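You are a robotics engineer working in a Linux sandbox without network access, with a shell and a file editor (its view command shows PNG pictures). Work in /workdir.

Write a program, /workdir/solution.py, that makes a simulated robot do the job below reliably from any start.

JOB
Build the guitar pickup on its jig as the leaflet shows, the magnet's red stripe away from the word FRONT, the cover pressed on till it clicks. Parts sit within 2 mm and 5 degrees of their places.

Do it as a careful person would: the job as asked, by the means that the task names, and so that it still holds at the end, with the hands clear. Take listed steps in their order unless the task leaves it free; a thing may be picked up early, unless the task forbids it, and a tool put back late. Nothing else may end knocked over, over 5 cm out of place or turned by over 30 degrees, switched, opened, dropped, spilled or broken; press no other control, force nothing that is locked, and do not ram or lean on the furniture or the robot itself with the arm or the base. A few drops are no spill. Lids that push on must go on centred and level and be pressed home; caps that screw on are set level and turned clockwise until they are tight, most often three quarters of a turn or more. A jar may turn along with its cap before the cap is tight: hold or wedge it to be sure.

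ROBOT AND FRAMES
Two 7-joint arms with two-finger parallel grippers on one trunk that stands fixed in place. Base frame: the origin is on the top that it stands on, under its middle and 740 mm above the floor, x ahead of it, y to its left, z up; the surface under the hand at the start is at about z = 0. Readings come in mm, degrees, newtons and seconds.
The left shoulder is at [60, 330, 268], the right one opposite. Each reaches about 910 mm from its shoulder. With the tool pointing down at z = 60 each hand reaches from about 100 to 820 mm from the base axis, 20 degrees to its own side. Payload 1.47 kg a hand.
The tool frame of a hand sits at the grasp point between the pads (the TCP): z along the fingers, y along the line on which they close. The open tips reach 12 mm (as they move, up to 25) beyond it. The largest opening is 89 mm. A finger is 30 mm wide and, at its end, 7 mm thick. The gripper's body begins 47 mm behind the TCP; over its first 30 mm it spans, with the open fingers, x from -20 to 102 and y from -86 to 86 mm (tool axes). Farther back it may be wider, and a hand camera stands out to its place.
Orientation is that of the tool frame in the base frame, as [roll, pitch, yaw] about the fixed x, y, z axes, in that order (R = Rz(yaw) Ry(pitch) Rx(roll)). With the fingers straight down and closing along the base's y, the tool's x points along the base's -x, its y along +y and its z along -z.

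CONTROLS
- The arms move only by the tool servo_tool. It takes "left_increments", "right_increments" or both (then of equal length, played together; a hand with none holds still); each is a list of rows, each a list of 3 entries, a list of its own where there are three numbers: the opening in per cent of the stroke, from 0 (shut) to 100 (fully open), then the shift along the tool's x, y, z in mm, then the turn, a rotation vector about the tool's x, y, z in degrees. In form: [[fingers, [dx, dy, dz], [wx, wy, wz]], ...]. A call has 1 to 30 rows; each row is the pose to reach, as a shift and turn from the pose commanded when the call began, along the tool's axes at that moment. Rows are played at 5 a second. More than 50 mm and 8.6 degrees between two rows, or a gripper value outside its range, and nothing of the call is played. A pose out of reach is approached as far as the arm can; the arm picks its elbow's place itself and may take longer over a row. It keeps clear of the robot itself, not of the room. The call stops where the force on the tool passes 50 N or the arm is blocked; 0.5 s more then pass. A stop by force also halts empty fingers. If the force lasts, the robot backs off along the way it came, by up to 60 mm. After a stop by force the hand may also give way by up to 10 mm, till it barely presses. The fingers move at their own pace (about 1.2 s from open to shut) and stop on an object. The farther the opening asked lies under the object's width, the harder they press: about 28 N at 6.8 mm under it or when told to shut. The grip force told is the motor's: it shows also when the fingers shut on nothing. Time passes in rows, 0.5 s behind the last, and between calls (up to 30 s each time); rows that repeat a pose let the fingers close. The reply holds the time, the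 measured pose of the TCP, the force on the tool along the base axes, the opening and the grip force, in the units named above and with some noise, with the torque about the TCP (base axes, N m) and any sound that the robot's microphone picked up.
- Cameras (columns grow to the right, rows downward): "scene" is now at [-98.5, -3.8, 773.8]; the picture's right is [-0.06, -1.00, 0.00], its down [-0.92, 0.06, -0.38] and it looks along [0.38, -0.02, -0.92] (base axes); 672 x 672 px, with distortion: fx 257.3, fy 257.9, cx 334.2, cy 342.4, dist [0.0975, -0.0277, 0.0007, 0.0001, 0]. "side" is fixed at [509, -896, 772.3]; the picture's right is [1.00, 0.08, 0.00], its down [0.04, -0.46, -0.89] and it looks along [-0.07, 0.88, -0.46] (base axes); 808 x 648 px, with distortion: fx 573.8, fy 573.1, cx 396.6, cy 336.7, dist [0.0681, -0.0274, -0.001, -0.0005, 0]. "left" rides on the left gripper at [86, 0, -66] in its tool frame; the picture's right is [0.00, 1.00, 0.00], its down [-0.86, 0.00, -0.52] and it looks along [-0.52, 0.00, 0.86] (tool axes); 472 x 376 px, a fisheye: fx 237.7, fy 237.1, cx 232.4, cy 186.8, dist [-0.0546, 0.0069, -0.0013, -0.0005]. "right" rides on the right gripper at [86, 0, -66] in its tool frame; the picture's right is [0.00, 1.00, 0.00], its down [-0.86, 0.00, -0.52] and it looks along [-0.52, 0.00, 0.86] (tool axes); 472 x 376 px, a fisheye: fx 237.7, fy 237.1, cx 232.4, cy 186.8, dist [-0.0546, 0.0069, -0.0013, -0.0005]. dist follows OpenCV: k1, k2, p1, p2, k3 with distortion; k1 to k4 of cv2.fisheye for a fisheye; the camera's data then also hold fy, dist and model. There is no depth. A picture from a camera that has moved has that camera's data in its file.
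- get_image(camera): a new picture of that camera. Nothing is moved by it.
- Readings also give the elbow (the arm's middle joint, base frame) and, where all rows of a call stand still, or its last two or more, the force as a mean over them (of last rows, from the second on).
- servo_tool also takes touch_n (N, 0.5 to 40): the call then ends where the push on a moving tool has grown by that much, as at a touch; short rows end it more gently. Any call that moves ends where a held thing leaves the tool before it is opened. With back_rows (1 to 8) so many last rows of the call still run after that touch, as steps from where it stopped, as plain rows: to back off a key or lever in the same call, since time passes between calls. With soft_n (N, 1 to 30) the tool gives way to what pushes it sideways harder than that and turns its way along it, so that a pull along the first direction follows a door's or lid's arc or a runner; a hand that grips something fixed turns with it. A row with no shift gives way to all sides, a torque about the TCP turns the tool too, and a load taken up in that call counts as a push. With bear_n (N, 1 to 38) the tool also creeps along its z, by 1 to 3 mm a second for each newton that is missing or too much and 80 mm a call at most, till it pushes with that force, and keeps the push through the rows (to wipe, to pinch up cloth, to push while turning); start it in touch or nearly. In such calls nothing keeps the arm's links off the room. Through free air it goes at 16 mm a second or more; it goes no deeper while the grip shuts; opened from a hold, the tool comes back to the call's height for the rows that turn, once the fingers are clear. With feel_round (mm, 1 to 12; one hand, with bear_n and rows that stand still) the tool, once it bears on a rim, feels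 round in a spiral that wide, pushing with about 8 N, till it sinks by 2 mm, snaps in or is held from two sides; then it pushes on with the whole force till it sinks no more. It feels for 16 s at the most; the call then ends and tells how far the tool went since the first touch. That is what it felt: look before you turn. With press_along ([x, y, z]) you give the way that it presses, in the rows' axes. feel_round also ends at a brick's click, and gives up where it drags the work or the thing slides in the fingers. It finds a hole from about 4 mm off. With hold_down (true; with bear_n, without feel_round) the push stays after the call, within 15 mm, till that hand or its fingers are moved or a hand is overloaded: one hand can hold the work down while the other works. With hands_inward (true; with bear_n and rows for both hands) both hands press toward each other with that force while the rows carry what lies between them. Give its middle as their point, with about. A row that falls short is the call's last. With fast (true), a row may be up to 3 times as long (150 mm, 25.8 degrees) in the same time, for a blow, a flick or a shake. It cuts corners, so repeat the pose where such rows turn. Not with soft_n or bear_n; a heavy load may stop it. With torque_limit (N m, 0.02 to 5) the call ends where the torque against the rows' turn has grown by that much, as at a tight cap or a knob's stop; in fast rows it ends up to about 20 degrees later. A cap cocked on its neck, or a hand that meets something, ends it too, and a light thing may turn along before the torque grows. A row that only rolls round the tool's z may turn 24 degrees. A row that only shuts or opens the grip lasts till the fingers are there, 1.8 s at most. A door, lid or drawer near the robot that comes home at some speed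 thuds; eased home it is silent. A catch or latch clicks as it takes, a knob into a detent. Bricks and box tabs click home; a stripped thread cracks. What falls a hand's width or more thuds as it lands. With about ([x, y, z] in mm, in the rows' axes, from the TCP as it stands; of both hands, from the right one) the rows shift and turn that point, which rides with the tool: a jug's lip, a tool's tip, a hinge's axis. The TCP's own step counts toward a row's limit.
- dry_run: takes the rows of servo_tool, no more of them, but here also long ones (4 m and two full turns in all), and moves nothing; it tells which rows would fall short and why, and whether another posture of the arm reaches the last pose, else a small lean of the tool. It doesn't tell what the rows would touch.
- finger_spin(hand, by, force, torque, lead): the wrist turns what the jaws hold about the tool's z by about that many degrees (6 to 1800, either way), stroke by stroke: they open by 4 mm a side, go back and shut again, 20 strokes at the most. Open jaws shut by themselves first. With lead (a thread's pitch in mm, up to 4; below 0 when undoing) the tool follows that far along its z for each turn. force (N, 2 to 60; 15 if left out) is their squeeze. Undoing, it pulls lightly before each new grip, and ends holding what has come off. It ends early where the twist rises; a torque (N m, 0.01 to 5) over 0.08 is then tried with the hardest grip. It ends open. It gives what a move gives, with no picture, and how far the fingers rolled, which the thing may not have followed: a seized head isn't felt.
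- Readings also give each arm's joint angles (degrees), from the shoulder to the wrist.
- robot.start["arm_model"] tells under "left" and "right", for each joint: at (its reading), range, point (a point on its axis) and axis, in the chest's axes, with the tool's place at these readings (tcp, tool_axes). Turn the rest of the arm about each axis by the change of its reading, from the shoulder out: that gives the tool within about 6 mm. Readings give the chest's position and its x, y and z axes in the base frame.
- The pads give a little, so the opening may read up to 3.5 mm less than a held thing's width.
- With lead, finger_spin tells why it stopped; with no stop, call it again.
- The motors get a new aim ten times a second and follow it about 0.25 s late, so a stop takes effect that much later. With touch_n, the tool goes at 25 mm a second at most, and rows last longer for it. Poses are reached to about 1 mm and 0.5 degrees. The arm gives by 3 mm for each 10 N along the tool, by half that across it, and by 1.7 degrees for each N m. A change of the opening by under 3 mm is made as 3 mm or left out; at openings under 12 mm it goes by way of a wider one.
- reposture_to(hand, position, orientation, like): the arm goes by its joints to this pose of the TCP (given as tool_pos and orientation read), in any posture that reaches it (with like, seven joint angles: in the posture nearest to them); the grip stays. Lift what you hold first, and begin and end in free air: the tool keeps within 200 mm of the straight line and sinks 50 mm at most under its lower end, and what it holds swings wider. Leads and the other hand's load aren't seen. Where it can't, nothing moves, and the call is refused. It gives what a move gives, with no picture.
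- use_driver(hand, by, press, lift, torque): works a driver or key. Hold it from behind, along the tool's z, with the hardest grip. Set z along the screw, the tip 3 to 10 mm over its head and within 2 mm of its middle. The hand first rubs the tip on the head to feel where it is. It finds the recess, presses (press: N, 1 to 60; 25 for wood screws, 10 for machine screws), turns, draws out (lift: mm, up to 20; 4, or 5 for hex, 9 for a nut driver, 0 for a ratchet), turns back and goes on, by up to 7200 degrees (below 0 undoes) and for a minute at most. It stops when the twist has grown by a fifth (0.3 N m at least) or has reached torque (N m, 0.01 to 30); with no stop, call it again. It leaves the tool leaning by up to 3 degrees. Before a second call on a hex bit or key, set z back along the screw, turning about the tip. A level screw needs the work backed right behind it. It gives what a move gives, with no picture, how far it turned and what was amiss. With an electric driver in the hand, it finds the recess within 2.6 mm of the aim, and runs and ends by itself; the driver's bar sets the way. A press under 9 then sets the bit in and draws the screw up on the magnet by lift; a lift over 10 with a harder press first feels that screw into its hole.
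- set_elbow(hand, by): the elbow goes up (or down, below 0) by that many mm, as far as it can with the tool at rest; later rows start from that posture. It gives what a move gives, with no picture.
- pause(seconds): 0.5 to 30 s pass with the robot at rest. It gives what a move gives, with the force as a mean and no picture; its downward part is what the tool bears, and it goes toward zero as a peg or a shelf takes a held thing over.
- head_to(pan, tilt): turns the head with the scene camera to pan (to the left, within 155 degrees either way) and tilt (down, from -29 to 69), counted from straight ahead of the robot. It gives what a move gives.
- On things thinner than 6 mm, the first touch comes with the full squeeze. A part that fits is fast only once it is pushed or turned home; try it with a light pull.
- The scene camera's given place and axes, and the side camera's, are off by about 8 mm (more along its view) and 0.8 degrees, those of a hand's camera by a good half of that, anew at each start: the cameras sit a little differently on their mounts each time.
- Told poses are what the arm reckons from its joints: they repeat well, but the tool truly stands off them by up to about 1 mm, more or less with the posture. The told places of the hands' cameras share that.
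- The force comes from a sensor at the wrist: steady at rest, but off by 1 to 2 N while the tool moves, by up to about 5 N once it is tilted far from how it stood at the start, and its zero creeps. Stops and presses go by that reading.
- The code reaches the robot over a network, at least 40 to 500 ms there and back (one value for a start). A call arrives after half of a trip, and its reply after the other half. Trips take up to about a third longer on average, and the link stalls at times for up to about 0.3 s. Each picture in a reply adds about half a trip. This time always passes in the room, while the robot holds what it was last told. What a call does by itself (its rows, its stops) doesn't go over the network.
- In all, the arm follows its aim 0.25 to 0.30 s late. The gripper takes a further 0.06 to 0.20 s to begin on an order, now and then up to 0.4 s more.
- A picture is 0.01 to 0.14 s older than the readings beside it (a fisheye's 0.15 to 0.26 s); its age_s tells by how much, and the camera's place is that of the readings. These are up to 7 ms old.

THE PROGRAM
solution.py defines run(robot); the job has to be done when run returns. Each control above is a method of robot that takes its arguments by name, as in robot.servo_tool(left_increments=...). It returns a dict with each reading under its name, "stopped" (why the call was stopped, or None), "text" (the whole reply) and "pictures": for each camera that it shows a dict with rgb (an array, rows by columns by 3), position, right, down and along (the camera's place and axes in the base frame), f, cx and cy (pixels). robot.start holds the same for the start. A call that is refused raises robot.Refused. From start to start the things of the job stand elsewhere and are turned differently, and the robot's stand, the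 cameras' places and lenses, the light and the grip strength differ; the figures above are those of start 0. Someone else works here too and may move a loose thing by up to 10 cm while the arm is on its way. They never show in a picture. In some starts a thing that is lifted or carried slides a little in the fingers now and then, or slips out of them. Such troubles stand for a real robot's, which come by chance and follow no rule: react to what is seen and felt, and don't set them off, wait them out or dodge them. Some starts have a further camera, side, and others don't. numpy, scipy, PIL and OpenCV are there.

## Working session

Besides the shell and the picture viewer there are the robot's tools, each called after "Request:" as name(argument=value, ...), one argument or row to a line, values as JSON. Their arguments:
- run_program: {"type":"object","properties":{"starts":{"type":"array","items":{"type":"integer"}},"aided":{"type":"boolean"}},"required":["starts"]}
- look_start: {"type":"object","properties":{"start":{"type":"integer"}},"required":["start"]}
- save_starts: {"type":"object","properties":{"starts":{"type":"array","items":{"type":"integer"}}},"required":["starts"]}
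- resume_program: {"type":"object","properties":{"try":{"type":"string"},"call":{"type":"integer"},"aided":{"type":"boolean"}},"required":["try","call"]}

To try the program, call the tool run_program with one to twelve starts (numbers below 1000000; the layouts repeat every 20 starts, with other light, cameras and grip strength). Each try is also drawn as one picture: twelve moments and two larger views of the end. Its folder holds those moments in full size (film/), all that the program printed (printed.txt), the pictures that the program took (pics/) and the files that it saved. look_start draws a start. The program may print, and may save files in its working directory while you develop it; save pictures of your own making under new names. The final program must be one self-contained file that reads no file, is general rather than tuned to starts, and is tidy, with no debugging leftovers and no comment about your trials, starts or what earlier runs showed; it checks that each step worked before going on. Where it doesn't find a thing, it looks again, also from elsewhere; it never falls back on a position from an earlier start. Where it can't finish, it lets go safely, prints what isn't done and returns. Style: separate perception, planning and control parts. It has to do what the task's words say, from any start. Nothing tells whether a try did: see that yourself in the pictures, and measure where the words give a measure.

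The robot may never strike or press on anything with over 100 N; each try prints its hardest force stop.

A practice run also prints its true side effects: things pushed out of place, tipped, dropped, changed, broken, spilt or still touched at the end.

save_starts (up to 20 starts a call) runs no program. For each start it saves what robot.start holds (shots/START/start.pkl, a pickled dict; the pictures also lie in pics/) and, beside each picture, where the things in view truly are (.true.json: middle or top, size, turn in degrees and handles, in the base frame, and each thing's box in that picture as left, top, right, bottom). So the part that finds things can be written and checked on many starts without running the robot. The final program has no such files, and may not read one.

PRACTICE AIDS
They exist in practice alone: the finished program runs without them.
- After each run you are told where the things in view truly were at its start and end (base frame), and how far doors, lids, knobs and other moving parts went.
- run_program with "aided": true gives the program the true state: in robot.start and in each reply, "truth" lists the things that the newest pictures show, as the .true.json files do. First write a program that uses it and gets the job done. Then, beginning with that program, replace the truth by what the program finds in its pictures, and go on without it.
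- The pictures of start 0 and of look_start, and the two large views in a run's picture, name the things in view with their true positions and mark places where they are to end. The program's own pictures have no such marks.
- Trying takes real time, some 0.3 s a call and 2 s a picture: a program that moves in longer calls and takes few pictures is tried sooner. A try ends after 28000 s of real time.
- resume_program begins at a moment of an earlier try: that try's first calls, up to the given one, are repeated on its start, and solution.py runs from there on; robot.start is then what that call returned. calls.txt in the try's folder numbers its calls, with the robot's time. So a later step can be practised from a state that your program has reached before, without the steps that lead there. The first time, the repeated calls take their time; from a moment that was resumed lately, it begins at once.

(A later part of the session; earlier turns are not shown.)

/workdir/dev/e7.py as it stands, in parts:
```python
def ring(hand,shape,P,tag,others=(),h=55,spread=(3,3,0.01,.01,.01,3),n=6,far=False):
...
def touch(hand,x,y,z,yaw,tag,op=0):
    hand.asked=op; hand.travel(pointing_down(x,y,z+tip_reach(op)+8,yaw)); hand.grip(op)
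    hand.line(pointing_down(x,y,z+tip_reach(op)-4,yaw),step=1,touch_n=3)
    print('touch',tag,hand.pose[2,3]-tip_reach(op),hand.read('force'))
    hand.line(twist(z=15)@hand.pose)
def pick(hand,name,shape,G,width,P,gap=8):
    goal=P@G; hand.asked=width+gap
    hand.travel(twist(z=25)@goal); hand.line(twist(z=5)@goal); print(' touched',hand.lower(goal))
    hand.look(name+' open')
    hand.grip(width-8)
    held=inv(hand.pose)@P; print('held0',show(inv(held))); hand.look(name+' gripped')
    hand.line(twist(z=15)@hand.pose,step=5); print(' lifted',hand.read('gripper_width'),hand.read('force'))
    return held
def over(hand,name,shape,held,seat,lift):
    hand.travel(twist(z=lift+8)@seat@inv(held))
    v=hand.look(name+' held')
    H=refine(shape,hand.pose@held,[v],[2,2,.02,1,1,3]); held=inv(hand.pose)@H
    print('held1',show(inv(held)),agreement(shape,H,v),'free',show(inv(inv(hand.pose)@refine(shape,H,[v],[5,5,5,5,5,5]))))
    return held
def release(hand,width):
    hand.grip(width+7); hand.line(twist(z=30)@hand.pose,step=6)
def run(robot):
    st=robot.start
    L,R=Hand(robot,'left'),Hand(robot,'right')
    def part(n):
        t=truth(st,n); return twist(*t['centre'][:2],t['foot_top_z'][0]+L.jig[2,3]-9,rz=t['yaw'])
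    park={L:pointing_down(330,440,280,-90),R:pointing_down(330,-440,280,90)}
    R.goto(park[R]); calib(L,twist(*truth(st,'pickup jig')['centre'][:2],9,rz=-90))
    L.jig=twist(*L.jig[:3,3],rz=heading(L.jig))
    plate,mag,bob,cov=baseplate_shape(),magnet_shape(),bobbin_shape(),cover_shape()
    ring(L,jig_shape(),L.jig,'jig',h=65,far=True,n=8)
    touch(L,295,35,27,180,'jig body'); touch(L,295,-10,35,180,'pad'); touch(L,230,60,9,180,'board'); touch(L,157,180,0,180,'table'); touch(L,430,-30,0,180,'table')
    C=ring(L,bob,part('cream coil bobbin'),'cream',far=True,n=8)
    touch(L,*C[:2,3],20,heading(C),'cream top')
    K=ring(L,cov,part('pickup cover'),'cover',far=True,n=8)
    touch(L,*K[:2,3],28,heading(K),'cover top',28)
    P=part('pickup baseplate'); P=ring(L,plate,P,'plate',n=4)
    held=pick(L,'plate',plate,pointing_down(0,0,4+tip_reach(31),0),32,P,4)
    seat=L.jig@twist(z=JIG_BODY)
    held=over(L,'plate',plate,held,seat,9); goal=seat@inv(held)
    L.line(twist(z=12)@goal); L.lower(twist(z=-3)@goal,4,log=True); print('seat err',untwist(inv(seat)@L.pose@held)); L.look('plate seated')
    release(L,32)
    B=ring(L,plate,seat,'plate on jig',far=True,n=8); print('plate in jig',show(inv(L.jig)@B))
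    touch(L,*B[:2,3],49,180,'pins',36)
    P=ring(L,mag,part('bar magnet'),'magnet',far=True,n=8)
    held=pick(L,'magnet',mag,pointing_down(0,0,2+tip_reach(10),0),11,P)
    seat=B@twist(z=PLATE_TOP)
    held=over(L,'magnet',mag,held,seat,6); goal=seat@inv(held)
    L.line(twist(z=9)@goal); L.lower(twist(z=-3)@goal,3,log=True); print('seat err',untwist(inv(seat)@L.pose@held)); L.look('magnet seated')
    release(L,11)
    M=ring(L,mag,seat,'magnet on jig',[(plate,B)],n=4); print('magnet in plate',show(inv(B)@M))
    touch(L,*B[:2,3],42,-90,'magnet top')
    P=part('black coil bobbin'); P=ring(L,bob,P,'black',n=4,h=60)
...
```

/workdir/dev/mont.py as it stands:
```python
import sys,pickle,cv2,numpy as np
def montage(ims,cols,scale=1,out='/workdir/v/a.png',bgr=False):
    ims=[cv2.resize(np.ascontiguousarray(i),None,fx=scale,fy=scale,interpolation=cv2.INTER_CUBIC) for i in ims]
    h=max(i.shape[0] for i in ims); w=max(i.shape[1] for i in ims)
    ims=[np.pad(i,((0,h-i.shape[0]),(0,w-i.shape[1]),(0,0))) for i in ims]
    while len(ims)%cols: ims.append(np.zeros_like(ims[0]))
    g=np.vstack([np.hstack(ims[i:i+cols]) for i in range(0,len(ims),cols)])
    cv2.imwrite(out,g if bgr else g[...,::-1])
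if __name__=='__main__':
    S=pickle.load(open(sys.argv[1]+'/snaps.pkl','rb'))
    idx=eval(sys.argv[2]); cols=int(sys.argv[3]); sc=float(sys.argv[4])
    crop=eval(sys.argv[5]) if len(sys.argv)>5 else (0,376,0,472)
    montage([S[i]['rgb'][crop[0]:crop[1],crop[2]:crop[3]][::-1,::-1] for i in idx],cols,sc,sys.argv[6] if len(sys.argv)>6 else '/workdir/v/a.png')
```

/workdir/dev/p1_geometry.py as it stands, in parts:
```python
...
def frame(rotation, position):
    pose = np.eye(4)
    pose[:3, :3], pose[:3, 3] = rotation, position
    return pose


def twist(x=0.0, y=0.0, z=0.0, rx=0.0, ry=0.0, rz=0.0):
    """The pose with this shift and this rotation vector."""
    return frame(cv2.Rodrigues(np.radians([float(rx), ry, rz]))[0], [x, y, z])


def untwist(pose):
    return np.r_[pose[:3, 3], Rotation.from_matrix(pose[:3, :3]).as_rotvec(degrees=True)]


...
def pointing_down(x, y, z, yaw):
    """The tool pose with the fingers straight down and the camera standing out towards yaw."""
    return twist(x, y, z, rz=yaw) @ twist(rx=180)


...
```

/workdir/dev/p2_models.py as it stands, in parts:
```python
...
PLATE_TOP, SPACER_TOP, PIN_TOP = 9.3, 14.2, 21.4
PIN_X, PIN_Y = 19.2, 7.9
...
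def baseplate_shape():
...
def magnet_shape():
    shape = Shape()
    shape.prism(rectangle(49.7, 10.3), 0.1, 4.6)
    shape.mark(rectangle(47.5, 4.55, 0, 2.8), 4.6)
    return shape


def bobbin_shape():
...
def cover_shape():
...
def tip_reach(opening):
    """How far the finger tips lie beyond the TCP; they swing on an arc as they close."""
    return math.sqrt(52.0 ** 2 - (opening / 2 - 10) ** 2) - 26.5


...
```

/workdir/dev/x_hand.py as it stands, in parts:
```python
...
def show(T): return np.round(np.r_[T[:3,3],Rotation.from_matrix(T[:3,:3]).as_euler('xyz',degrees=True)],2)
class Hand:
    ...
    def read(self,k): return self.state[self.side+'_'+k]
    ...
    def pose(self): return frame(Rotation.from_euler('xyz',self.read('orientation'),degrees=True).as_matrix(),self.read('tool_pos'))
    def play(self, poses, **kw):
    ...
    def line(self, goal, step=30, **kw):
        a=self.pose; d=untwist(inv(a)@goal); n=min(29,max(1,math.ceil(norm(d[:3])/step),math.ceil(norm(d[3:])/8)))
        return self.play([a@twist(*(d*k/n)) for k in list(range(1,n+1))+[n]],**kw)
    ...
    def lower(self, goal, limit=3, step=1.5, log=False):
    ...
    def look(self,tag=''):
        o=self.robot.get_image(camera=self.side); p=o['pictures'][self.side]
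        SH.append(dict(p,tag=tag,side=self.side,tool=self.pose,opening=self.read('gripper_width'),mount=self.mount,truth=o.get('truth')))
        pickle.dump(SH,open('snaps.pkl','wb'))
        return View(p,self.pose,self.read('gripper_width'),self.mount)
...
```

View /workdir/v/a.png

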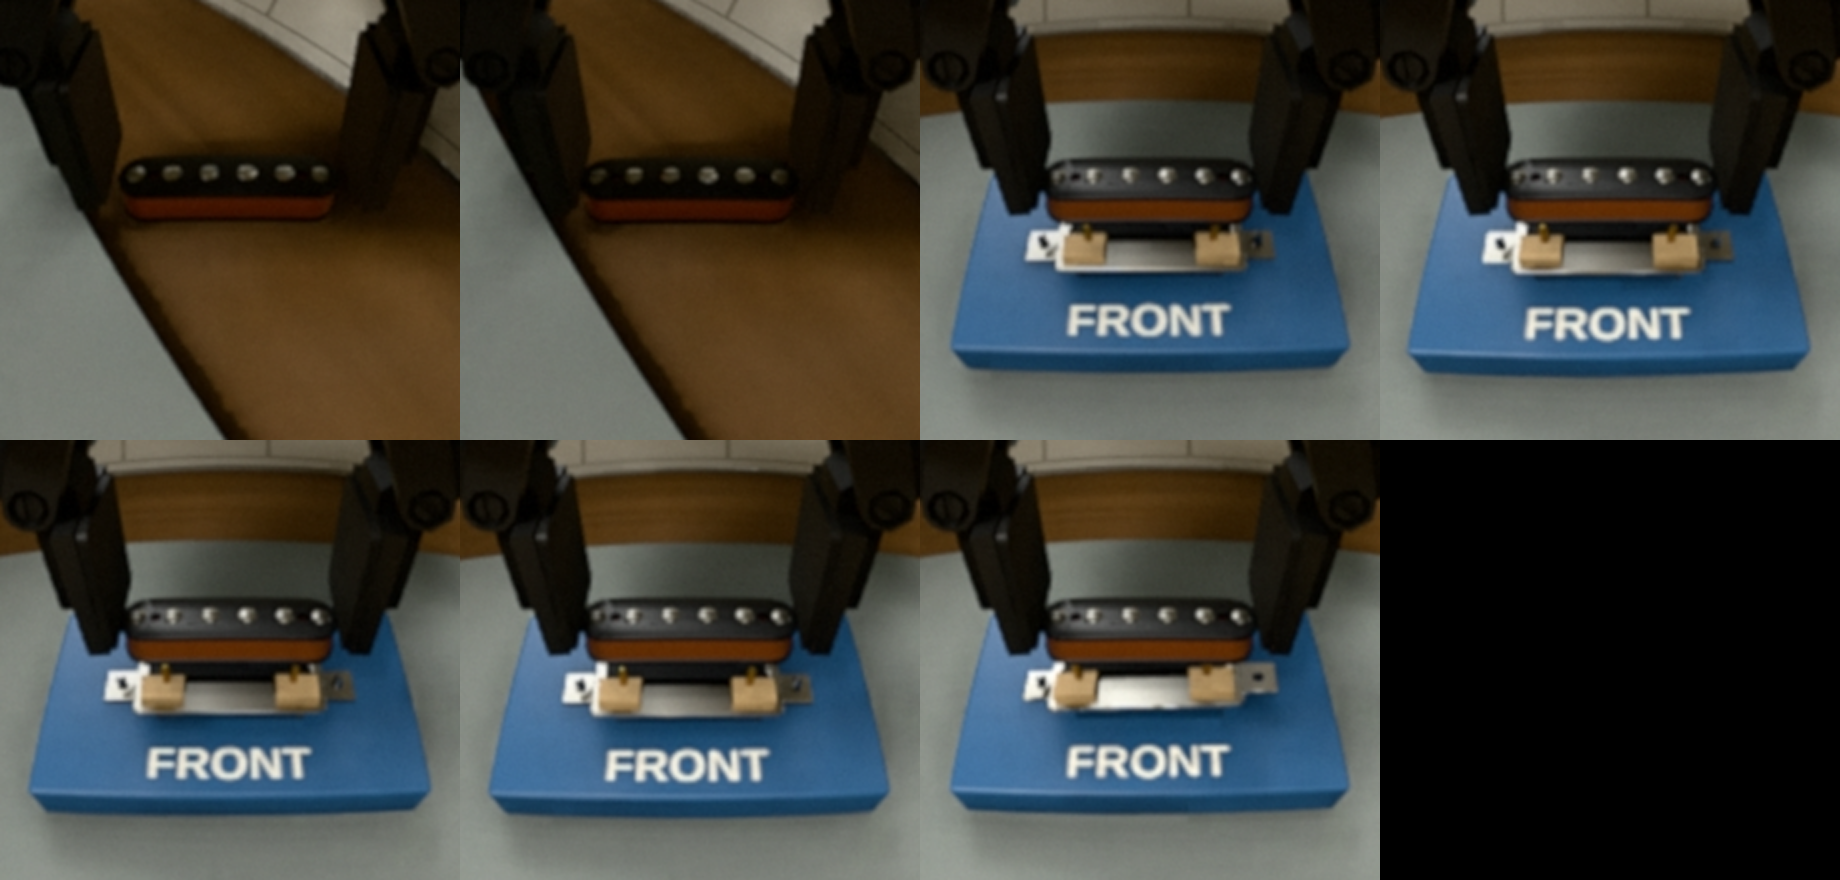

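```bash
cd /workdir; python3 - <<'E'
s=open('/workdir/dev/e7.py').read()
s=s[:s.index('def run(robot)')]+'''def run(robot):
    L=Hand(robot,'left'); L.mount=twist(-0.74,-2.67,-4.8,-0.7,-0.3,0); L.jig=twist(295.38,-9.93,8.9,rz=-89.94)
    plate,mag,bob,cov=baseplate_shape(),magnet_shape(),bobbin_shape(),cover_shape()
    B=twist(295.2,-10.42,26.9,rz=-90.4); on=[(plate,B)]
    for name,P,side,sh in (('black',twist(442,-10,-0.1,rz=147),-1,-3),('cream',twist(201,-10,8.9,rz=-123),1,5)):
        P=ring(L,bob,P,name,n=4,h=60)
        held=pick(L,name,bob,pointing_down(0,sh,(7 if side<0 else 2)+tip_reach(57),90),58,P,8)
        seat=B@twist(0,side*PIN_Y,SPACER_TOP,rz=180*(side<0))
        held=over(L,name,bob,held,seat,9); goal=seat@inv(held)
        L.line(twist(z=13)@goal); L.lower(twist(z=-2)@goal,3,log=True); print('seat err',untwist(inv(seat)@L.pose@held)); L.look(name+' seated')
        release(L,58)
        M=ring(L,bob,seat,name+' on jig',on,n=4); print(name,'in plate',show(inv(B)@M)); on.append((bob,M))
    P=ring(L,cov,twist(293,-150,8.9,rz=-90),'cover',n=4)
    held=pick(L,'cover',cov,pointing_down(0,0,7+tip_reach(35),0),36,P)
    seat=B@twist(z=7)
    held=over(L,'cover',cov,held,seat,19); goal=seat@inv(held)
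    L.line(twist(z=22)@goal); L.lower(twist(z=-2)@goal,4,log=True); print('seat err',untwist(inv(seat)@L.pose@held)); L.look('cover seated')
    for n in (8,12,16,20,25,30):
        s=L.play([L.pose]*5,bear_n=n); print('bear',n,untwist(inv(seat)@L.pose@held),L.read('force'),s,[k for k in L.state if not k.startswith(('left','right'))])
    L.look('pressed')
    release(L,36)
    M=ring(L,cov,seat,'cover on jig',on,n=6,spread=(2,2,2,2,2,3)); print('cover in plate',show(inv(B)@M))
    touch(L,*B[:2,3],53,-90,'cover top',28)
'''
open('/workdir/dev/e9.py','w').write(s)
E
cat dev/p1_geometry.py dev/p2_models.py dev/p3_vision.py dev/x_hand.py dev/e9.py > solution.py
```

```text
(no output)
```

Request:
resume_program(
  try="runs/009_start19",
  call=241,
  aided=true,
)

```text
start 19: the program ran to its end; ended at 731 s after 172 calls; force stops 0; side effects: none; picture: runs/011_start19/film.png
truly, at the start (base frame, mm): pickup baseplate middle [157.0, 96.0, 11.0], turned -85.0 degrees; bar magnet middle [340.0, 130.0, 20.0], turned 90.0 degrees; black coil bobbin middle [446.0, 56.0, 6.0], turned 145.0 degrees; cream coil bobbin middle [201.0, -10.0, 15.0], turned -123.0 degrees; pickup cover middle [293.0, -150.0, 19.0], turned -90.0 degrees; pickup jig middle [295.0, -10.0, 22.0], turned -90.0 degrees; guitar pickup leaflet middle [600.0, 64.0, 133.0], turned -90.0 degrees; pickup work board middle [295.0, -10.0, 9.0], turned -90.0 degrees; blue pedal lead middle [314.0, 453.0, 4.0]; blue patch plug middle [205.0, 432.0, 7.0], turned -90.0 degrees; drum pad set volume knob middle [811.0, -270.0, 84.0], turned to 0.0 degrees (shut 0.0, open 270.0); yellow pedal lead middle [314.0, -473.0, 4.0]; blue patch plug middle [205.0, 474.0, 7.0], turned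 -90.0 degrees
truly, at the end (base frame, mm): pickup baseplate middle [296.0, -11.0, 38.0], turned -90.0 degrees; bar magnet middle [295.0, -11.0, 39.0], turned -90.0 degrees; black coil bobbin middle [288.0, -11.0, 47.0], turned 89.0 degrees; cream coil bobbin middle [303.0, -11.0, 47.0], turned -91.0 degrees; pickup cover middle [296.0, -11.0, 45.0], turned -91.0 degrees; pickup jig middle [295.0, -11.0, 22.0], turned -90.0 degrees; pickup work board middle [295.0, -11.0, 9.0], turned -90.0 degrees; yellow pedal lead middle [314.0, -473.0, 4.0]; yellow patch plug middle [205.0, -452.0, 7.0], turned -90.0 degrees; green pedal lead middle [314.0, -557.0, 4.0]; yellow patch plug middle [205.0, -494.0, 7.0], turned -90.0 degrees; guitar pickup leaflet middle [600.0, 64.0, 133.0], turned -90.0 degrees; green patch plug middle [205.0, -536.0, 7.0], turned -90.0 degrees; green patch plug middle [205.0, -578.0, 7.0], turned -90.0 degrees
truly, parts that move: drum pad set volume knob turns from 0 (shut) to 270 (open) degrees: 0 at the start, 0 to 0 on the way, 0 at the end
 0.53  -0.76 -21.3   -0.09   0.05  -0.06] [-0.3  0.2 -0.3] 35.5 
   lower [ -0.57   0.34 -20.11  -0.09   0.05  -0.06] [-0.3 -0.1 -0.2] 35.5 
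   lower [  0.51   0.44 -17.7   -0.09   0.05  -0.06] [ 0.  -0.1 -0.3] 35.5 
   lower [ -0.41  -0.56 -16.6    0.51  -0.35   0.04] [0.  0.1 0. ] 35.5 
   lower [ -0.52   0.24 -14.81  -0.09   0.05  -0.06] [-0.1  0.1 -0.4] 35.5 
   lower [  0.77   0.33 -13.6   -0.09   0.05  -0.06] [-0.5  0.1 -0.2] 35.5 
   lower [ -0.34  -0.86 -12.5   -0.09   0.05  -0.06] [-0.4  0.1 -0.2] 35.5 
   lower [ -0.25   0.34 -10.4   -0.09   0.05  -0.06] [-0.2  0.3 -0.2] 35.5 
   lower [-0.26  0.14 -9.1  -0.09  0.05 -0.06] [-0.1 -0.2 -0.1] 35.5 
   lower [ 0.12 -0.06 -6.9  -0.09  0.05 -0.06] [-0.4 -0.3 -0.5] 35.5 
   lower [ 0.11  0.04 -6.    0.51 -0.35  0.04] [-0.3  0.4 -0.2] 35.5 
   lower [ 0.3  -0.27 -4.1  -0.09  0.05 -0.06] [-0.7  0.6  0. ] 35.5 
   lower [ 0.3  -0.37 -4.   -0.09 -0.05 -0.06] [-0.9  0.5  2.1] 35.5 
   lower [ 0.4  -0.17 -3.8   0.11 -0.15  0.14] [-0.6  1.3  6.6] 35.5 
seat err [ 0.28  0.23  1.8   0.11  0.15 -0.14]
bear 8 [ 0.38  0.38  1.7   0.01  0.15 -0.44] [-2.0, 1.5, 9.3] None ['stopped', 'text', 't', 'chest position', 'chest axes', 'head pan, tilt', 'truth', 'pictures']
bear 12 [ 0.58  0.54  1.8   0.11  0.15 -0.44] [-1.0, 3.7, 11.9] None ['stopped', 'text', 't', 'chest position', 'chest axes', 'head pan, tilt', 'truth', 'pictures']
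bear 16 [ 0.64  0.64  1.7   0.11  0.05 -0.44] [-2.1, 3.8, 15.6] None ['stopped', 'text', 't', 'chest position', 'chest axes', 'head pan, tilt', 'truth', 'pictures']
bear 20 [ 0.94  0.74  1.5   0.11  0.05 -0.44] [-3.1, 5.3, 19.5] None ['stopped', 'text', 't', 'chest position', 'chest axes', 'head pan, tilt', 'truth', 'pictures']
EXTRA ['heard: snap'] ['stopped', 'text', 't', 'chest position', 'chest axes', 'head pan, tilt', 'heard', 'truth', 'pictures']
bear 25 [ 0.59  0.84  0.3   0.11 -0.05 -0.44] [-4.8, 9.6, 25.4] None ['stopped', 'text', 't', 'chest position', 'chest axes', 'head pan, tilt', 'heard', 'truth', 'pictures']
bear 30 [ 2.    0.94 -3.9   0.11 -0.25 -0.44] [-5.4, 7.6, 25.3] None ['stopped', 'text', 't', 'chest position', 'chest axes', 'head pan, tilt', 'truth', 'pictures']
 grip 43 42.5 0.0 [-0.2, 0.3, 0.2]
cover on jig [295.84 -10.96  34.88  -0.72  -0.06 -90.65] [0.94, 0.87, 0.89, 0.78, 0.98, 0.89] free [295.83 -10.96  34.88  -0.73  -0.05 -90.66]
cover in plate [ 0.54  0.64  7.98 -0.72 -0.06 -0.25]
 grip 28 28.1 0.1 [0.3, 0.5, 0.4]
touch cover top 53.65407441273712 [0.5, 0.5, 1.0]
```

```bash
cd /workdir; cut -c1-260 runs/011_start19/printed.txt; python3 dev/mont.py runs/011_start19 "[i for i,s in enumerate(S) if ' ' in s['tag'] and 'open' not in s['tag'] and 'gripped' not in s['tag']]" 6 1.4 "(110,330,120,350)" v/a.png
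```

```text
black [442.1   -9.43  -0.1    0.     0.   146.71] [0.95, 0.81, 0.76, 0.85] free [442.05  -9.57  -0.22   1.34  -0.02 146.71]
 touched False
 grip 50 57.7 27.1 [-0.3, 0.5, 3.2]
held0 [ -0.64  -2.85  30.1  179.9    0.1   89.79]
 lifted 57.7 [0.4, 0.3, 0.8]
held1 [ -0.12  -2.79  30.07 179.75  -0.67  89.41] 0.6656050955414012 free [ -0.2   -2.82  30.22 179.63  -1.23  89.51]
   lower [  0.05  -0.23 -14.03  -0.06  -0.07   0.31] [0.1 0.  0.2] 57.7 
   lower [  0.13  -0.24 -12.63  -0.05  -0.07  -0.19] [ 0.2 -0.2 -0.2] 57.7 
   lower [  0.22   0.05 -10.83  -0.05  -0.07  -0.19] [ 0.  -0.3 -0.3] 57.7 
   lower [ 0.1   0.24 -8.93 -0.05 -0.07 -0.19] [ 0.2  0.1 -0.5] 57.7 
   lower [ 0.18  0.04 -7.73 -0.06 -0.07  0.31] [ 0.   0.4 -0.2] 57.7 
   lower [ 0.16 -0.17 -6.53 -0.06 -0.07  0.31] [ 0.3  0.3 -0.2] 57.7 
   lower [-0.06 -0.07 -4.23 -0.05  0.43 -0.19] [-0.3  0.3 -0.3] 57.7 
   lower [-0.07  0.12 -3.33 -0.05 -0.07 -0.19] [-0.2  0.2 -0.2] 57.7 
   lower [-0.28 -0.28 -2.54  0.14 -0.07  0.21] [-1.2  0.6  2.9] 57.7 
   lower [-0.49 -0.48 -2.34 -0.05 -0.07 -0.29] [-1.7  1.7  6.6] 57.7 
seat err [-0.48 -0.55  0.33 -0.07 -0.05  0.29]
 grip 65 64.7 0.1 [-0.1, -0.1, 0.5]
black on jig [287.35 -10.51  41.1   -0.     0.    89.23] [0.75, 0.68, 0.78, 0.73] free [287.46 -10.51  41.17  -0.63   0.21  89.31]
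black in plate [  0.14  -7.85  14.2   -0.     0.   179.63]
cream [ 201.45   -9.83    8.9    -0.      0.   -122.69] [0.75, 0.92, 0.79, 0.86] free [ 201.42   -9.81    9.12   -0.2    -0.01 -122.71]
 touched False
 grip 50 57.7 27.7 [0.3, 0.1, 0.7]
held0 [  0.04   5.43  24.1  180.    -0.    89.99]
 lifted 57.7 [0.1, 0.1, 0.4]
held1 [  -0.15    5.33   24.08 -179.7     0.23   89.22] 0.8754098360655738 free [   0.24    5.13   23.73 -178.81    0.76   88.14]
   lower [  0.32  -0.05 -13.73  -0.1    0.13  -0.18] [-0.1  0.3 -0.5] 57.7 
   lower [  0.32  -0.04 -12.43   0.5   -0.27  -0.18] [ 0.1  0.  -0.2] 57.7 
   lower [ -0.28  -0.42 -10.72  -0.1    0.13   0.22] [0.3 0.  0.6] 57.7 
   lower [-0.36  0.29 -9.42 -0.   -0.37 -0.28] [0.  0.1 0.2] 57.7 
   lower [ 0.75  0.28 -6.93 -0.1   0.13  0.32] [-0.3  0.   0.3] 57.7 
   lower [-0.05  0.1  -6.22 -0.1   0.23  0.22] [1.  0.1 0.1] 57.7 
   lower [-0.05 -0.39 -3.92 -0.1  -0.37 -0.28] [ 0.4 -0.5  0.3] 57.7 
   lower [-0.24  0.12 -2.72  0.2   0.23  0.21] [ 0.3 -0.1  2.2] 57.7 
   lower [ 0.07  0.12 -2.42 -0.1  -0.27 -0.08] [-0.9  0.8  5.5] 57.7 
seat err [ 0.18 -0.04  0.45 -0.27 -0.1   0.08]
 grip 65 64.7 0.0 [0.4, 0.0, 0.4]
cream on jig [302.95  -9.77  41.11   0.     0.   -90.64] [0.85, 0.74, 0.79, 0.8] free [302.89  -9.78  41.64  -0.34   0.12 -90.76]
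cream in plate [-0.7   7.74 14.21  0.    0.   -0.24]
cover [ 293.27 -150.21    8.9     0.      0.    -89.98] [0.82, 0.93, 0.86, 0.8] free [ 293.36 -150.21    9.03    0.47   -0.04  -89.94]
 touched False
 grip 28 35.5 27.6 [0.3, 0.6, 0.8]
held0 [ -0.11  -0.07  32.   180.    -0.1    0.28]
 lifted 35.5 [0.2, 0.7, 0.0]
held1 [  0.42  -0.36  32.   179.99  -0.45   0.14] 0.8628318584070797 free [  0.07  -0.4   31.41 179.95  -0.12   0.16]
   lower [  0.25   0.44 -22.5   -0.09   0.05  -0.06] [-0.4 -0.1 -0.2] 35.5 
   lower [  0.53  -0.76 -21.3   -0.09   0.05  -0.06] [-0.3  0.2 -0.3] 35.5 
   lower [ -0.57   0.34 -20.11  -0.09   0.05  -0.06] [-0.3 -0.1 -0.2] 35.5 
   lower [  0.51   0.44 -17.7   -0.09   0.05  -0.06] [ 0.  -0.1 -0.3] 35.5 
   lower [ -0.41  -0.56 -16.6    0.51  -0.35   0.04] [0.  0.1 0. ] 35.5 
   lower [ -0.52   0.24 -14.81  -0.09   0.05  -0.06] [-0.1  0.1 -0.4] 35.5 
   lower [  0.77   0.33 -13.6   -0.09   0.05  -0.06] [-0.5  0.1 -0.2] 35.5 
   lower [ -0.34  -0.86 -12.5   -0.09   0.05  -0.06] [-0.4  0.1 -0.2] 35.5 
   lower [ -0.25   0.34 -10.4   -0.09   0.05  -0.06] [-0.2  0.3 -0.2] 35.5 
   lower [-0.26  0.14 -9.1  -0.09  0.05 -0.06] [-0.1 -0.2 -0.1] 35.5 
   lower [ 0.12 -0.06 -6.9  -0.09  0.05 -0.06] [-0.4 -0.3 -0.5] 35.5 
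   lower [ 0.11  0.04 -6.    0.51 -0.35  0.04] [-0.3  0.4 -0.2] 35.5 
   lower [ 0.3  -0.27 -4.1  -0.09  0.05 -0.06] [-0.7  0.6  0. ] 35.5 
   lower [ 0.3  -0.37 -4.   -0.09 -0.05 -0.06] [-0.9  0.5  2.1] 35.5 
   lower [ 0.4  -0.17 -3.8   0.11 -0.15  0.14] [-0.6  1.3  6.6] 35.5 
seat err [ 0.28  0.23  1.8   0.11  0.15 -0.14]
bear 8 [ 0.38  0.38  1.7   0.01  0.15 -0.44] [-2.0, 1.5, 9.3] None ['stopped', 'text', 't', 'chest position', 'chest axes', 'head pan, tilt', 'truth', 'pictures']
bear 12 [ 0.58  0.54  1.8   0.11  0.15 -0.44] [-1.0, 3.7, 11.9] None ['stopped', 'text', 't', 'chest position', 'chest axes', 'head pan, tilt', 'truth', 'pictures']
bear 16 [ 0.64  0.64  1.7   0.11  0.05 -0.44] [-2.1, 3.8, 15.6] None ['stopped', 'text', 't', 'chest position', 'chest axes', 'head pan, tilt', 'truth', 'pictures']
bear 20 [ 0.94  0.74  1.5   0.11  0.05 -0.44] [-3.1, 5.3, 19.5] None ['stopped', 'text', 't', 'chest position', 'chest axes', 'head pan, tilt', 'truth', 'pictures']
EXTRA ['heard: snap'] ['stopped', 'text', 't', 'chest position', 'chest axes', 'head pan, tilt', 'heard', 'truth', 'pictures']
bear 25 [ 0.59  0.84  0.3   0.11 -0.05 -0.44] [-4.8, 9.6, 25.4] None ['stopped', 'text', 't', 'chest position', 'chest axes', 'head pan, tilt', 'heard', 'truth', 'pictures']
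bear 30 [ 2.    0.94 -3.9   0.11 -0.25 -0.44] [-5.4, 7.6, 25.3] None ['stopped', 'text', 't', 'chest position', 'chest axes', 'head pan, tilt', 'truth', 'pictures']
 grip 43 42.5 0.0 [-0.2, 0.3, 0.2]
cover on jig [295.84 -10.96  34.88  -0.72  -0.06 -90.65] [0.94, 0.87, 0.89, 0.78, 0.98, 0.89] free [295.83 -10.96  34.88  -0.73  -0.05 -90.66]
cover in plate [ 0.54  0.64  7.98 -0.72 -0.06 -0.25]
 grip 28 28.1 0.1 [0.3, 0.5, 0.4]
touch cover top 53.65407441273712 [0.5, 0.5, 1.0]
```

View /workdir/v/a.png

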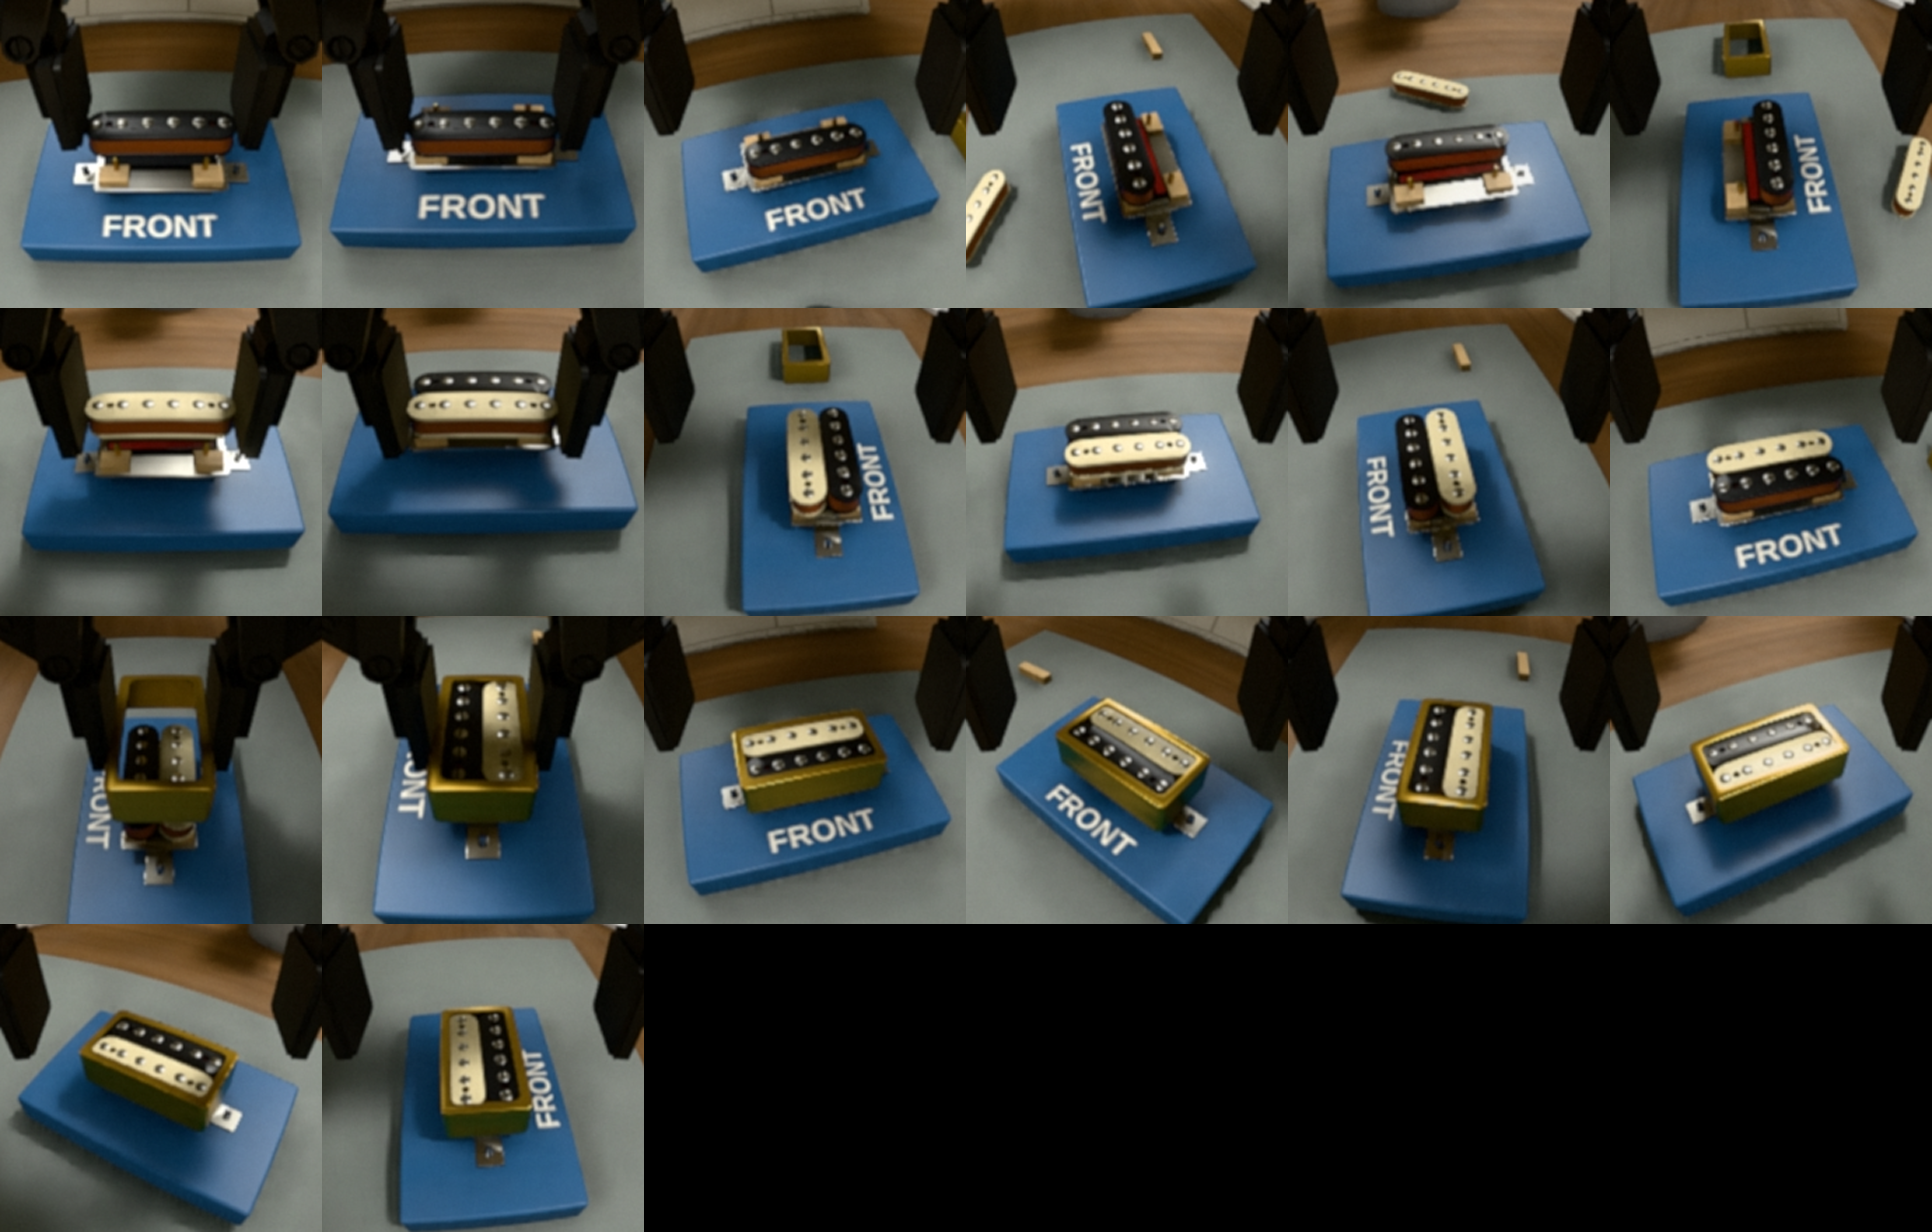

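```bash
cd /workdir; cat > dev/t4.py <<'E'
from lib import *
from scipy.optimize import least_squares
for s in range(0,20):
    st=pickle.load(open(f'/workdir/shots/{s}/start.pkl','rb'))
    print(s,st['left_tool_pos'],st['left_orientation'],st['right_tool_pos'],st['right_orientation'],st['chest position'],st['head pan, tilt'],list(st['pictures']))
m=st['arm_model']['left']; print(m)
E
python3 dev/t4.py
```

```text
0 [359.2, 155.7, 337.3] [180.0, 0.0, 179.9] [443.5, -131.6, 283.9] [-180.0, 0.0, 180.0] [-0.1, -0.0, 268.0] [-3.6, 67.4] ['scene', 'right', 'left', 'side']
1 [433.8, 163.5, 256.6] [179.9, 0.1, 179.9] [407.1, -219.6, 256.7] [-180.0, 0.0, 180.0] [-0.1, -0.1, 268.0] [-1.1, 63.7] ['scene', 'right', 'left', 'side']
2 [363.4, 286.9, 324.1] [-180.0, 0.0, 179.9] [459.8, -54.3, 356.6] [180.0, 0.0, 179.9] [0.0, 0.0, 268.1] [2.7, 65.6] ['scene', 'right', 'left', 'side']
3 [385.0, 318.9, 314.7] [179.9, 0.1, 180.0] [457.2, -69.4, 253.3] [180.0, 0.0, 179.9] [0.0, 0.1, 267.9] [-2.6, 60.1] ['scene', 'right', 'left', 'side']
4 [419.3, 195.4, 291.3] [-180.0, 0.1, -180.0] [363.6, -145.6, 319.8] [180.0, 0.0, 179.9] [-0.0, 0.2, 268.0] [5.9, 63.1] ['scene', 'right', 'left', 'side']
5 [407.2, 219.6, 304.0] [180.0, 0.0, -180.0] [447.2, -119.2, 283.1] [-180.0, 0.0, 180.0] [-0.0, 0.1, 267.9] [-5.4, 63.8] ['scene', 'right', 'left', 'side']
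6 [380.3, 263.5, 298.4] [180.0, 0.0, 179.9] [379.9, -94.8, 299.0] [180.0, 0.0, -180.0] [-0.1, 0.1, 267.9] [3.9, 59.1] ['scene', 'right', 'left', 'side']
7 [357.5, 160.0, 330.1] [179.9, 0.1, 179.9] [394.8, -240.8, 280.3] [180.0, 0.0, -180.0] [-0.0, 0.1, 267.9] [6.0, 60.1] ['scene', 'right', 'left', 'side']
8 [371.7, 123.0, 342.3] [180.0, 0.0, 179.9] [426.9, -179.0, 292.3] [179.9, 0.1, -180.0] [0.0, -0.1, 268.2] [1.8, 63.4] ['scene', 'right', 'left', 'side']
9 [385.1, 256.0, 348.1] [-179.9, 0.0, 179.8] [375.6, -111.2, 313.9] [-180.0, 0.0, 180.0] [-0.0, 0.0, 267.9] [8.5, 64.9] ['scene', 'right', 'left', 'side']
10 [379.2, 100.0, 327.0] [180.0, 0.1, -180.0] [389.7, -249.6, 339.7] [180.0, 0.0, 179.9] [-0.1, -0.0, 268.2] [-11.3, 68.8] ['scene', 'right', 'left', 'side']
11 [431.6, 256.6, 310.4] [180.0, 0.0, 180.0] [376.4, -108.3, 304.1] [180.0, 0.0, 180.0] [-0.1, 0.1, 267.7] [12.3, 63.1] ['scene', 'right', 'left', 'side']
12 [358.3, 158.1, 332.0] [-180.0, 0.0, 180.0] [347.8, -179.8, 328.9] [-179.9, 0.0, 180.0] [0.2, 0.1, 268.1] [3.2, 66.3] ['scene', 'right', 'left', 'side']
13 [368.4, 133.6, 339.0] [-180.0, 0.0, 179.9] [414.3, -205.5, 283.6] [-179.9, 0.0, -179.9] [-0.0, 0.1, 267.9] [3.9, 68.5] ['scene', 'right', 'left', 'side']
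14 [367.0, 136.0, 337.6] [180.0, 0.0, 179.9] [411.2, -212.7, 321.8] [180.0, 0.1, 179.9] [-0.2, -0.0, 268.2] [5.3, 68.8] ['scene', 'right', 'left', 'side']
15 [432.2, 165.0, 293.8] [180.0, 0.0, 179.9] [418.9, -197.2, 282.9] [-180.0, 0.1, 179.9] [-0.1, -0.1, 267.9] [-10.0, 61.6] ['scene', 'right', 'left', 'side']
16 [415.7, 204.0, 306.4] [179.9, 0.0, 180.0] [374.7, -113.6, 295.7] [180.0, 0.0, -180.0] [0.0, -0.0, 268.1] [14.4, 68.8] ['scene', 'right', 'left', 'side']
17 [452.9, 250.8, 285.4] [180.0, 0.2, 180.0] [376.6, -106.8, 345.3] [-179.9, 0.0, 180.0] [-0.2, -0.1, 268.0] [5.3, 68.8] ['scene', 'right', 'left', 'side']
18 [467.6, 438.5, 260.0] [179.8, 0.0, -179.7] [386.1, -64.8, 298.3] [180.0, -0.1, 179.9] [0.0, 0.0, 268.1] [15.9, 63.5] ['scene', 'right', 'left', 'side']
19 [399.9, 233.5, 328.0] [-180.0, 0.0, 180.0] [438.4, -150.3, 268.7] [179.8, -0.1, 179.8] [-0.1, -0.2, 267.9] [-8.1, 65.1] ['scene', 'right', 'left', 'side']
{'at': [36.12, -25.69, -16.0, 124.14, -6.97, 80.73, -157.27], 'range': [[-175.0, 175.0], [-116.0, 118.0], [-175.0, 175.0], [-3.0, 181.0], [-175.0, 175.0], [-95.0, 178.0], [-175.0, 175.0]], 'point': [[60.0, 330.0, 0.0], [60.0, 330.0, 0.0], [-42.6, 404.9, 264.1], [2.6, 389.8, 285.9], [329.4, 262.9, 306.8], [329.4, 262.9, 306.8], [399.5, 233.5, 209.8]], 'axis': [[0.0, 0.0, -1.0], [0.5894, 0.8078, 0.0], [0.3503, -0.2556, -0.9011], [0.366, 0.9229, -0.1195], [-0.9102, 0.3817, 0.1608], [0.3868, 0.9222, 0.0002], [-0.0004, -0.0001, 1.0]], 'slides': [False, False, False, False, False, False, False], 'tcp': [399.6, 233.5, 60.0], 'tool_axes': [[-1.0, 0.0004, -0.0004], [0.0004, 1.0, 0.0001], [0.0004, 0.0001, -1.0]]}
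```

```bash
cd /workdir; cat > dev/fk.py <<'E'
from lib import *
from scipy.optimize import least_squares
st=pickle.load(open(f'/workdir/shots/19/start.pkl','rb'))
def fk(q,side='left'):
    m=st['arm_model'][side]; T=np.eye(4)
    for a,p,ax,qq in zip(m['at'],m['point'],m['axis'],q):
        ax=np.array(ax)/norm(ax); R=cv2.Rodrigues(ax*np.radians(qq-a))[0]; T=T@frame(R,np.array(p)-R@p)
    return twist(z=268)@T@frame(np.array(m['tool_axes']).T,m['tcp'])
if __name__=='__main__':
    print(show(fk(st['left_joint angles'])),st['left_tool_pos'],st['left_joint angles'])
    for z in (30,70,110,230):
      for lean in (0,-15,15,50):
        row=[]
        for r in (150,200,250,300,350,400,450,500,600,700):
            G=twist(60+r,330,z,ry=-lean)@pointing_down(0,0,0,0)
            f=lambda x:untwist(inv(G)@fk([x[0],x[1],0,x[2],0,x[3],x[4]]))
            s=least_squares(f,[0,10,120,40,0]); row.append(f'{r}:{s.x[1]:.0f}/{s.x[2]:.0f}/{s.x[3]:.0f}'+('!' if s.cost>1 else ''))
        print(z,lean,' '.join(row))
E
python3 dev/fk.py
```

```text
[399.95 233.66 328.39 180.     0.11 179.97] [399.9, 233.5, 328.0] [36.1, -25.7, -16.0, 124.1, -7.0, 80.7, -157.3]
30 0 150:-58/194/44 200:-29/183/26 250:-15/173/22 300:-6/164/22 350:2/154/24 400:10/144/27 450:17/133/30 500:24/122/35 600:39/95/45 700:62/55/63
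30 -15 150:-28/179/44 200:-15/170/40 250:-5/160/40 300:3/150/42 350:10/140/45 400:17/129/48 450:25/118/53 500:32/105/58 600:51/72/72 700:78/23/85!
30 15 150:16/203/-64! 200:-44/196/13 250:-19/185/-1 300:-8/175/-2 350:-0/166/-1 400:7/156/2 450:13/146/6 500:20/135/10 600:33/112/20 700:49/83/33
30 50 150:-63/230/-38 200:-75/226/-22 250:-94/226/-1 300:-117/228/19 350:39/173/-81 400:35/166/-71 450:34/158/-62 500:35/149/-54 600:41/130/-41 700:50/107/-27
70 0 150:-74/190/64 200:-44/181/43 250:-27/172/35 300:-15/163/32 350:-5/153/32 400:3/143/34 450:11/132/37 500:19/121/40 600:35/95/50 700:59/54/68
70 -15 150:-40/177/58 200:-25/168/52 250:-14/159/50 300:-4/149/50 350:4/139/52 400:12/128/54 450:20/117/58 500:28/104/63 600:48/71/76 700:75/23/88!
70 15 150:49/203/-103! 200:-79/196/48 250:-39/185/19 300:-22/175/12 350:-11/166/10 400:-2/156/11 450:6/146/13 500:13/135/16 600:28/112/25 700:45/83/37
70 50 150:-45/224/-49 200:-56/219/-32 250:-82/218/-6 300:-115/221/23 350:23/178/-71 400:21/170/-62 450:23/162/-54 500:25/153/-48 600:33/133/-36 700:44/110/-24
110 0 150:-78/185/74 200:-53/177/56 250:-35/169/46 300:-22/160/42 350:-12/151/41 400:-2/141/41 450:6/131/43 500:14/120/46 600:32/93/55 700:57/50/73
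110 -15 150:-48/174/70 200:-33/165/62 250:-20/156/59 300:-10/147/58 350:-1/137/59 400:8/127/61 450:16/115/64 500:25/102/68 600:46/68/81 700:72/23/90!
110 15 150:101/203/-154! 200:-86/191/60 250:-52/182/35 300:-33/173/25 350:-20/164/21 400:-9/155/20 450:-1/145/21 500:8/134/23 600:24/111/30 700:42/82/42
110 50 150:-21/219/-68 200:-20/211/-61 250:-49/207/-29 300:-0/191/-61 350:-148/223/55 400:7/174/-50 450:11/164/-45 500:16/155/-41 600:26/135/-31 700:38/112/-20
230 0 150:-74/164/90 200:-60/160/80 250:-46/154/72 300:-34/147/67 350:-23/139/64 400:-13/131/63 450:-4/121/63 500:6/110/65 600:26/82/72 700:61/23/94!
230 -15 150:-55/156/94 200:-42/150/87 250:-31/143/83 300:-20/135/80 350:-11/126/79 400:-1/116/80 450:8/105/82 500:18/91/85 600:44/51/100 700:61/23/95!
230 15 150:-97/172/90 200:-80/170/75 250:-63/166/63 300:-48/160/54 350:-35/153/48 400:-24/145/44 450:-14/136/43 500:-4/126/43 600:14/103/47 700:35/72/58
230 50 150:-176/186/120 200:91/212/-173 250:-0/203/-97! 300:-86/190/26 350:-53/182/1 400:-34/173/-10 450:-20/164/-14 500:-10/155/-15 600:7/134/-12 700:23/111/-5
```

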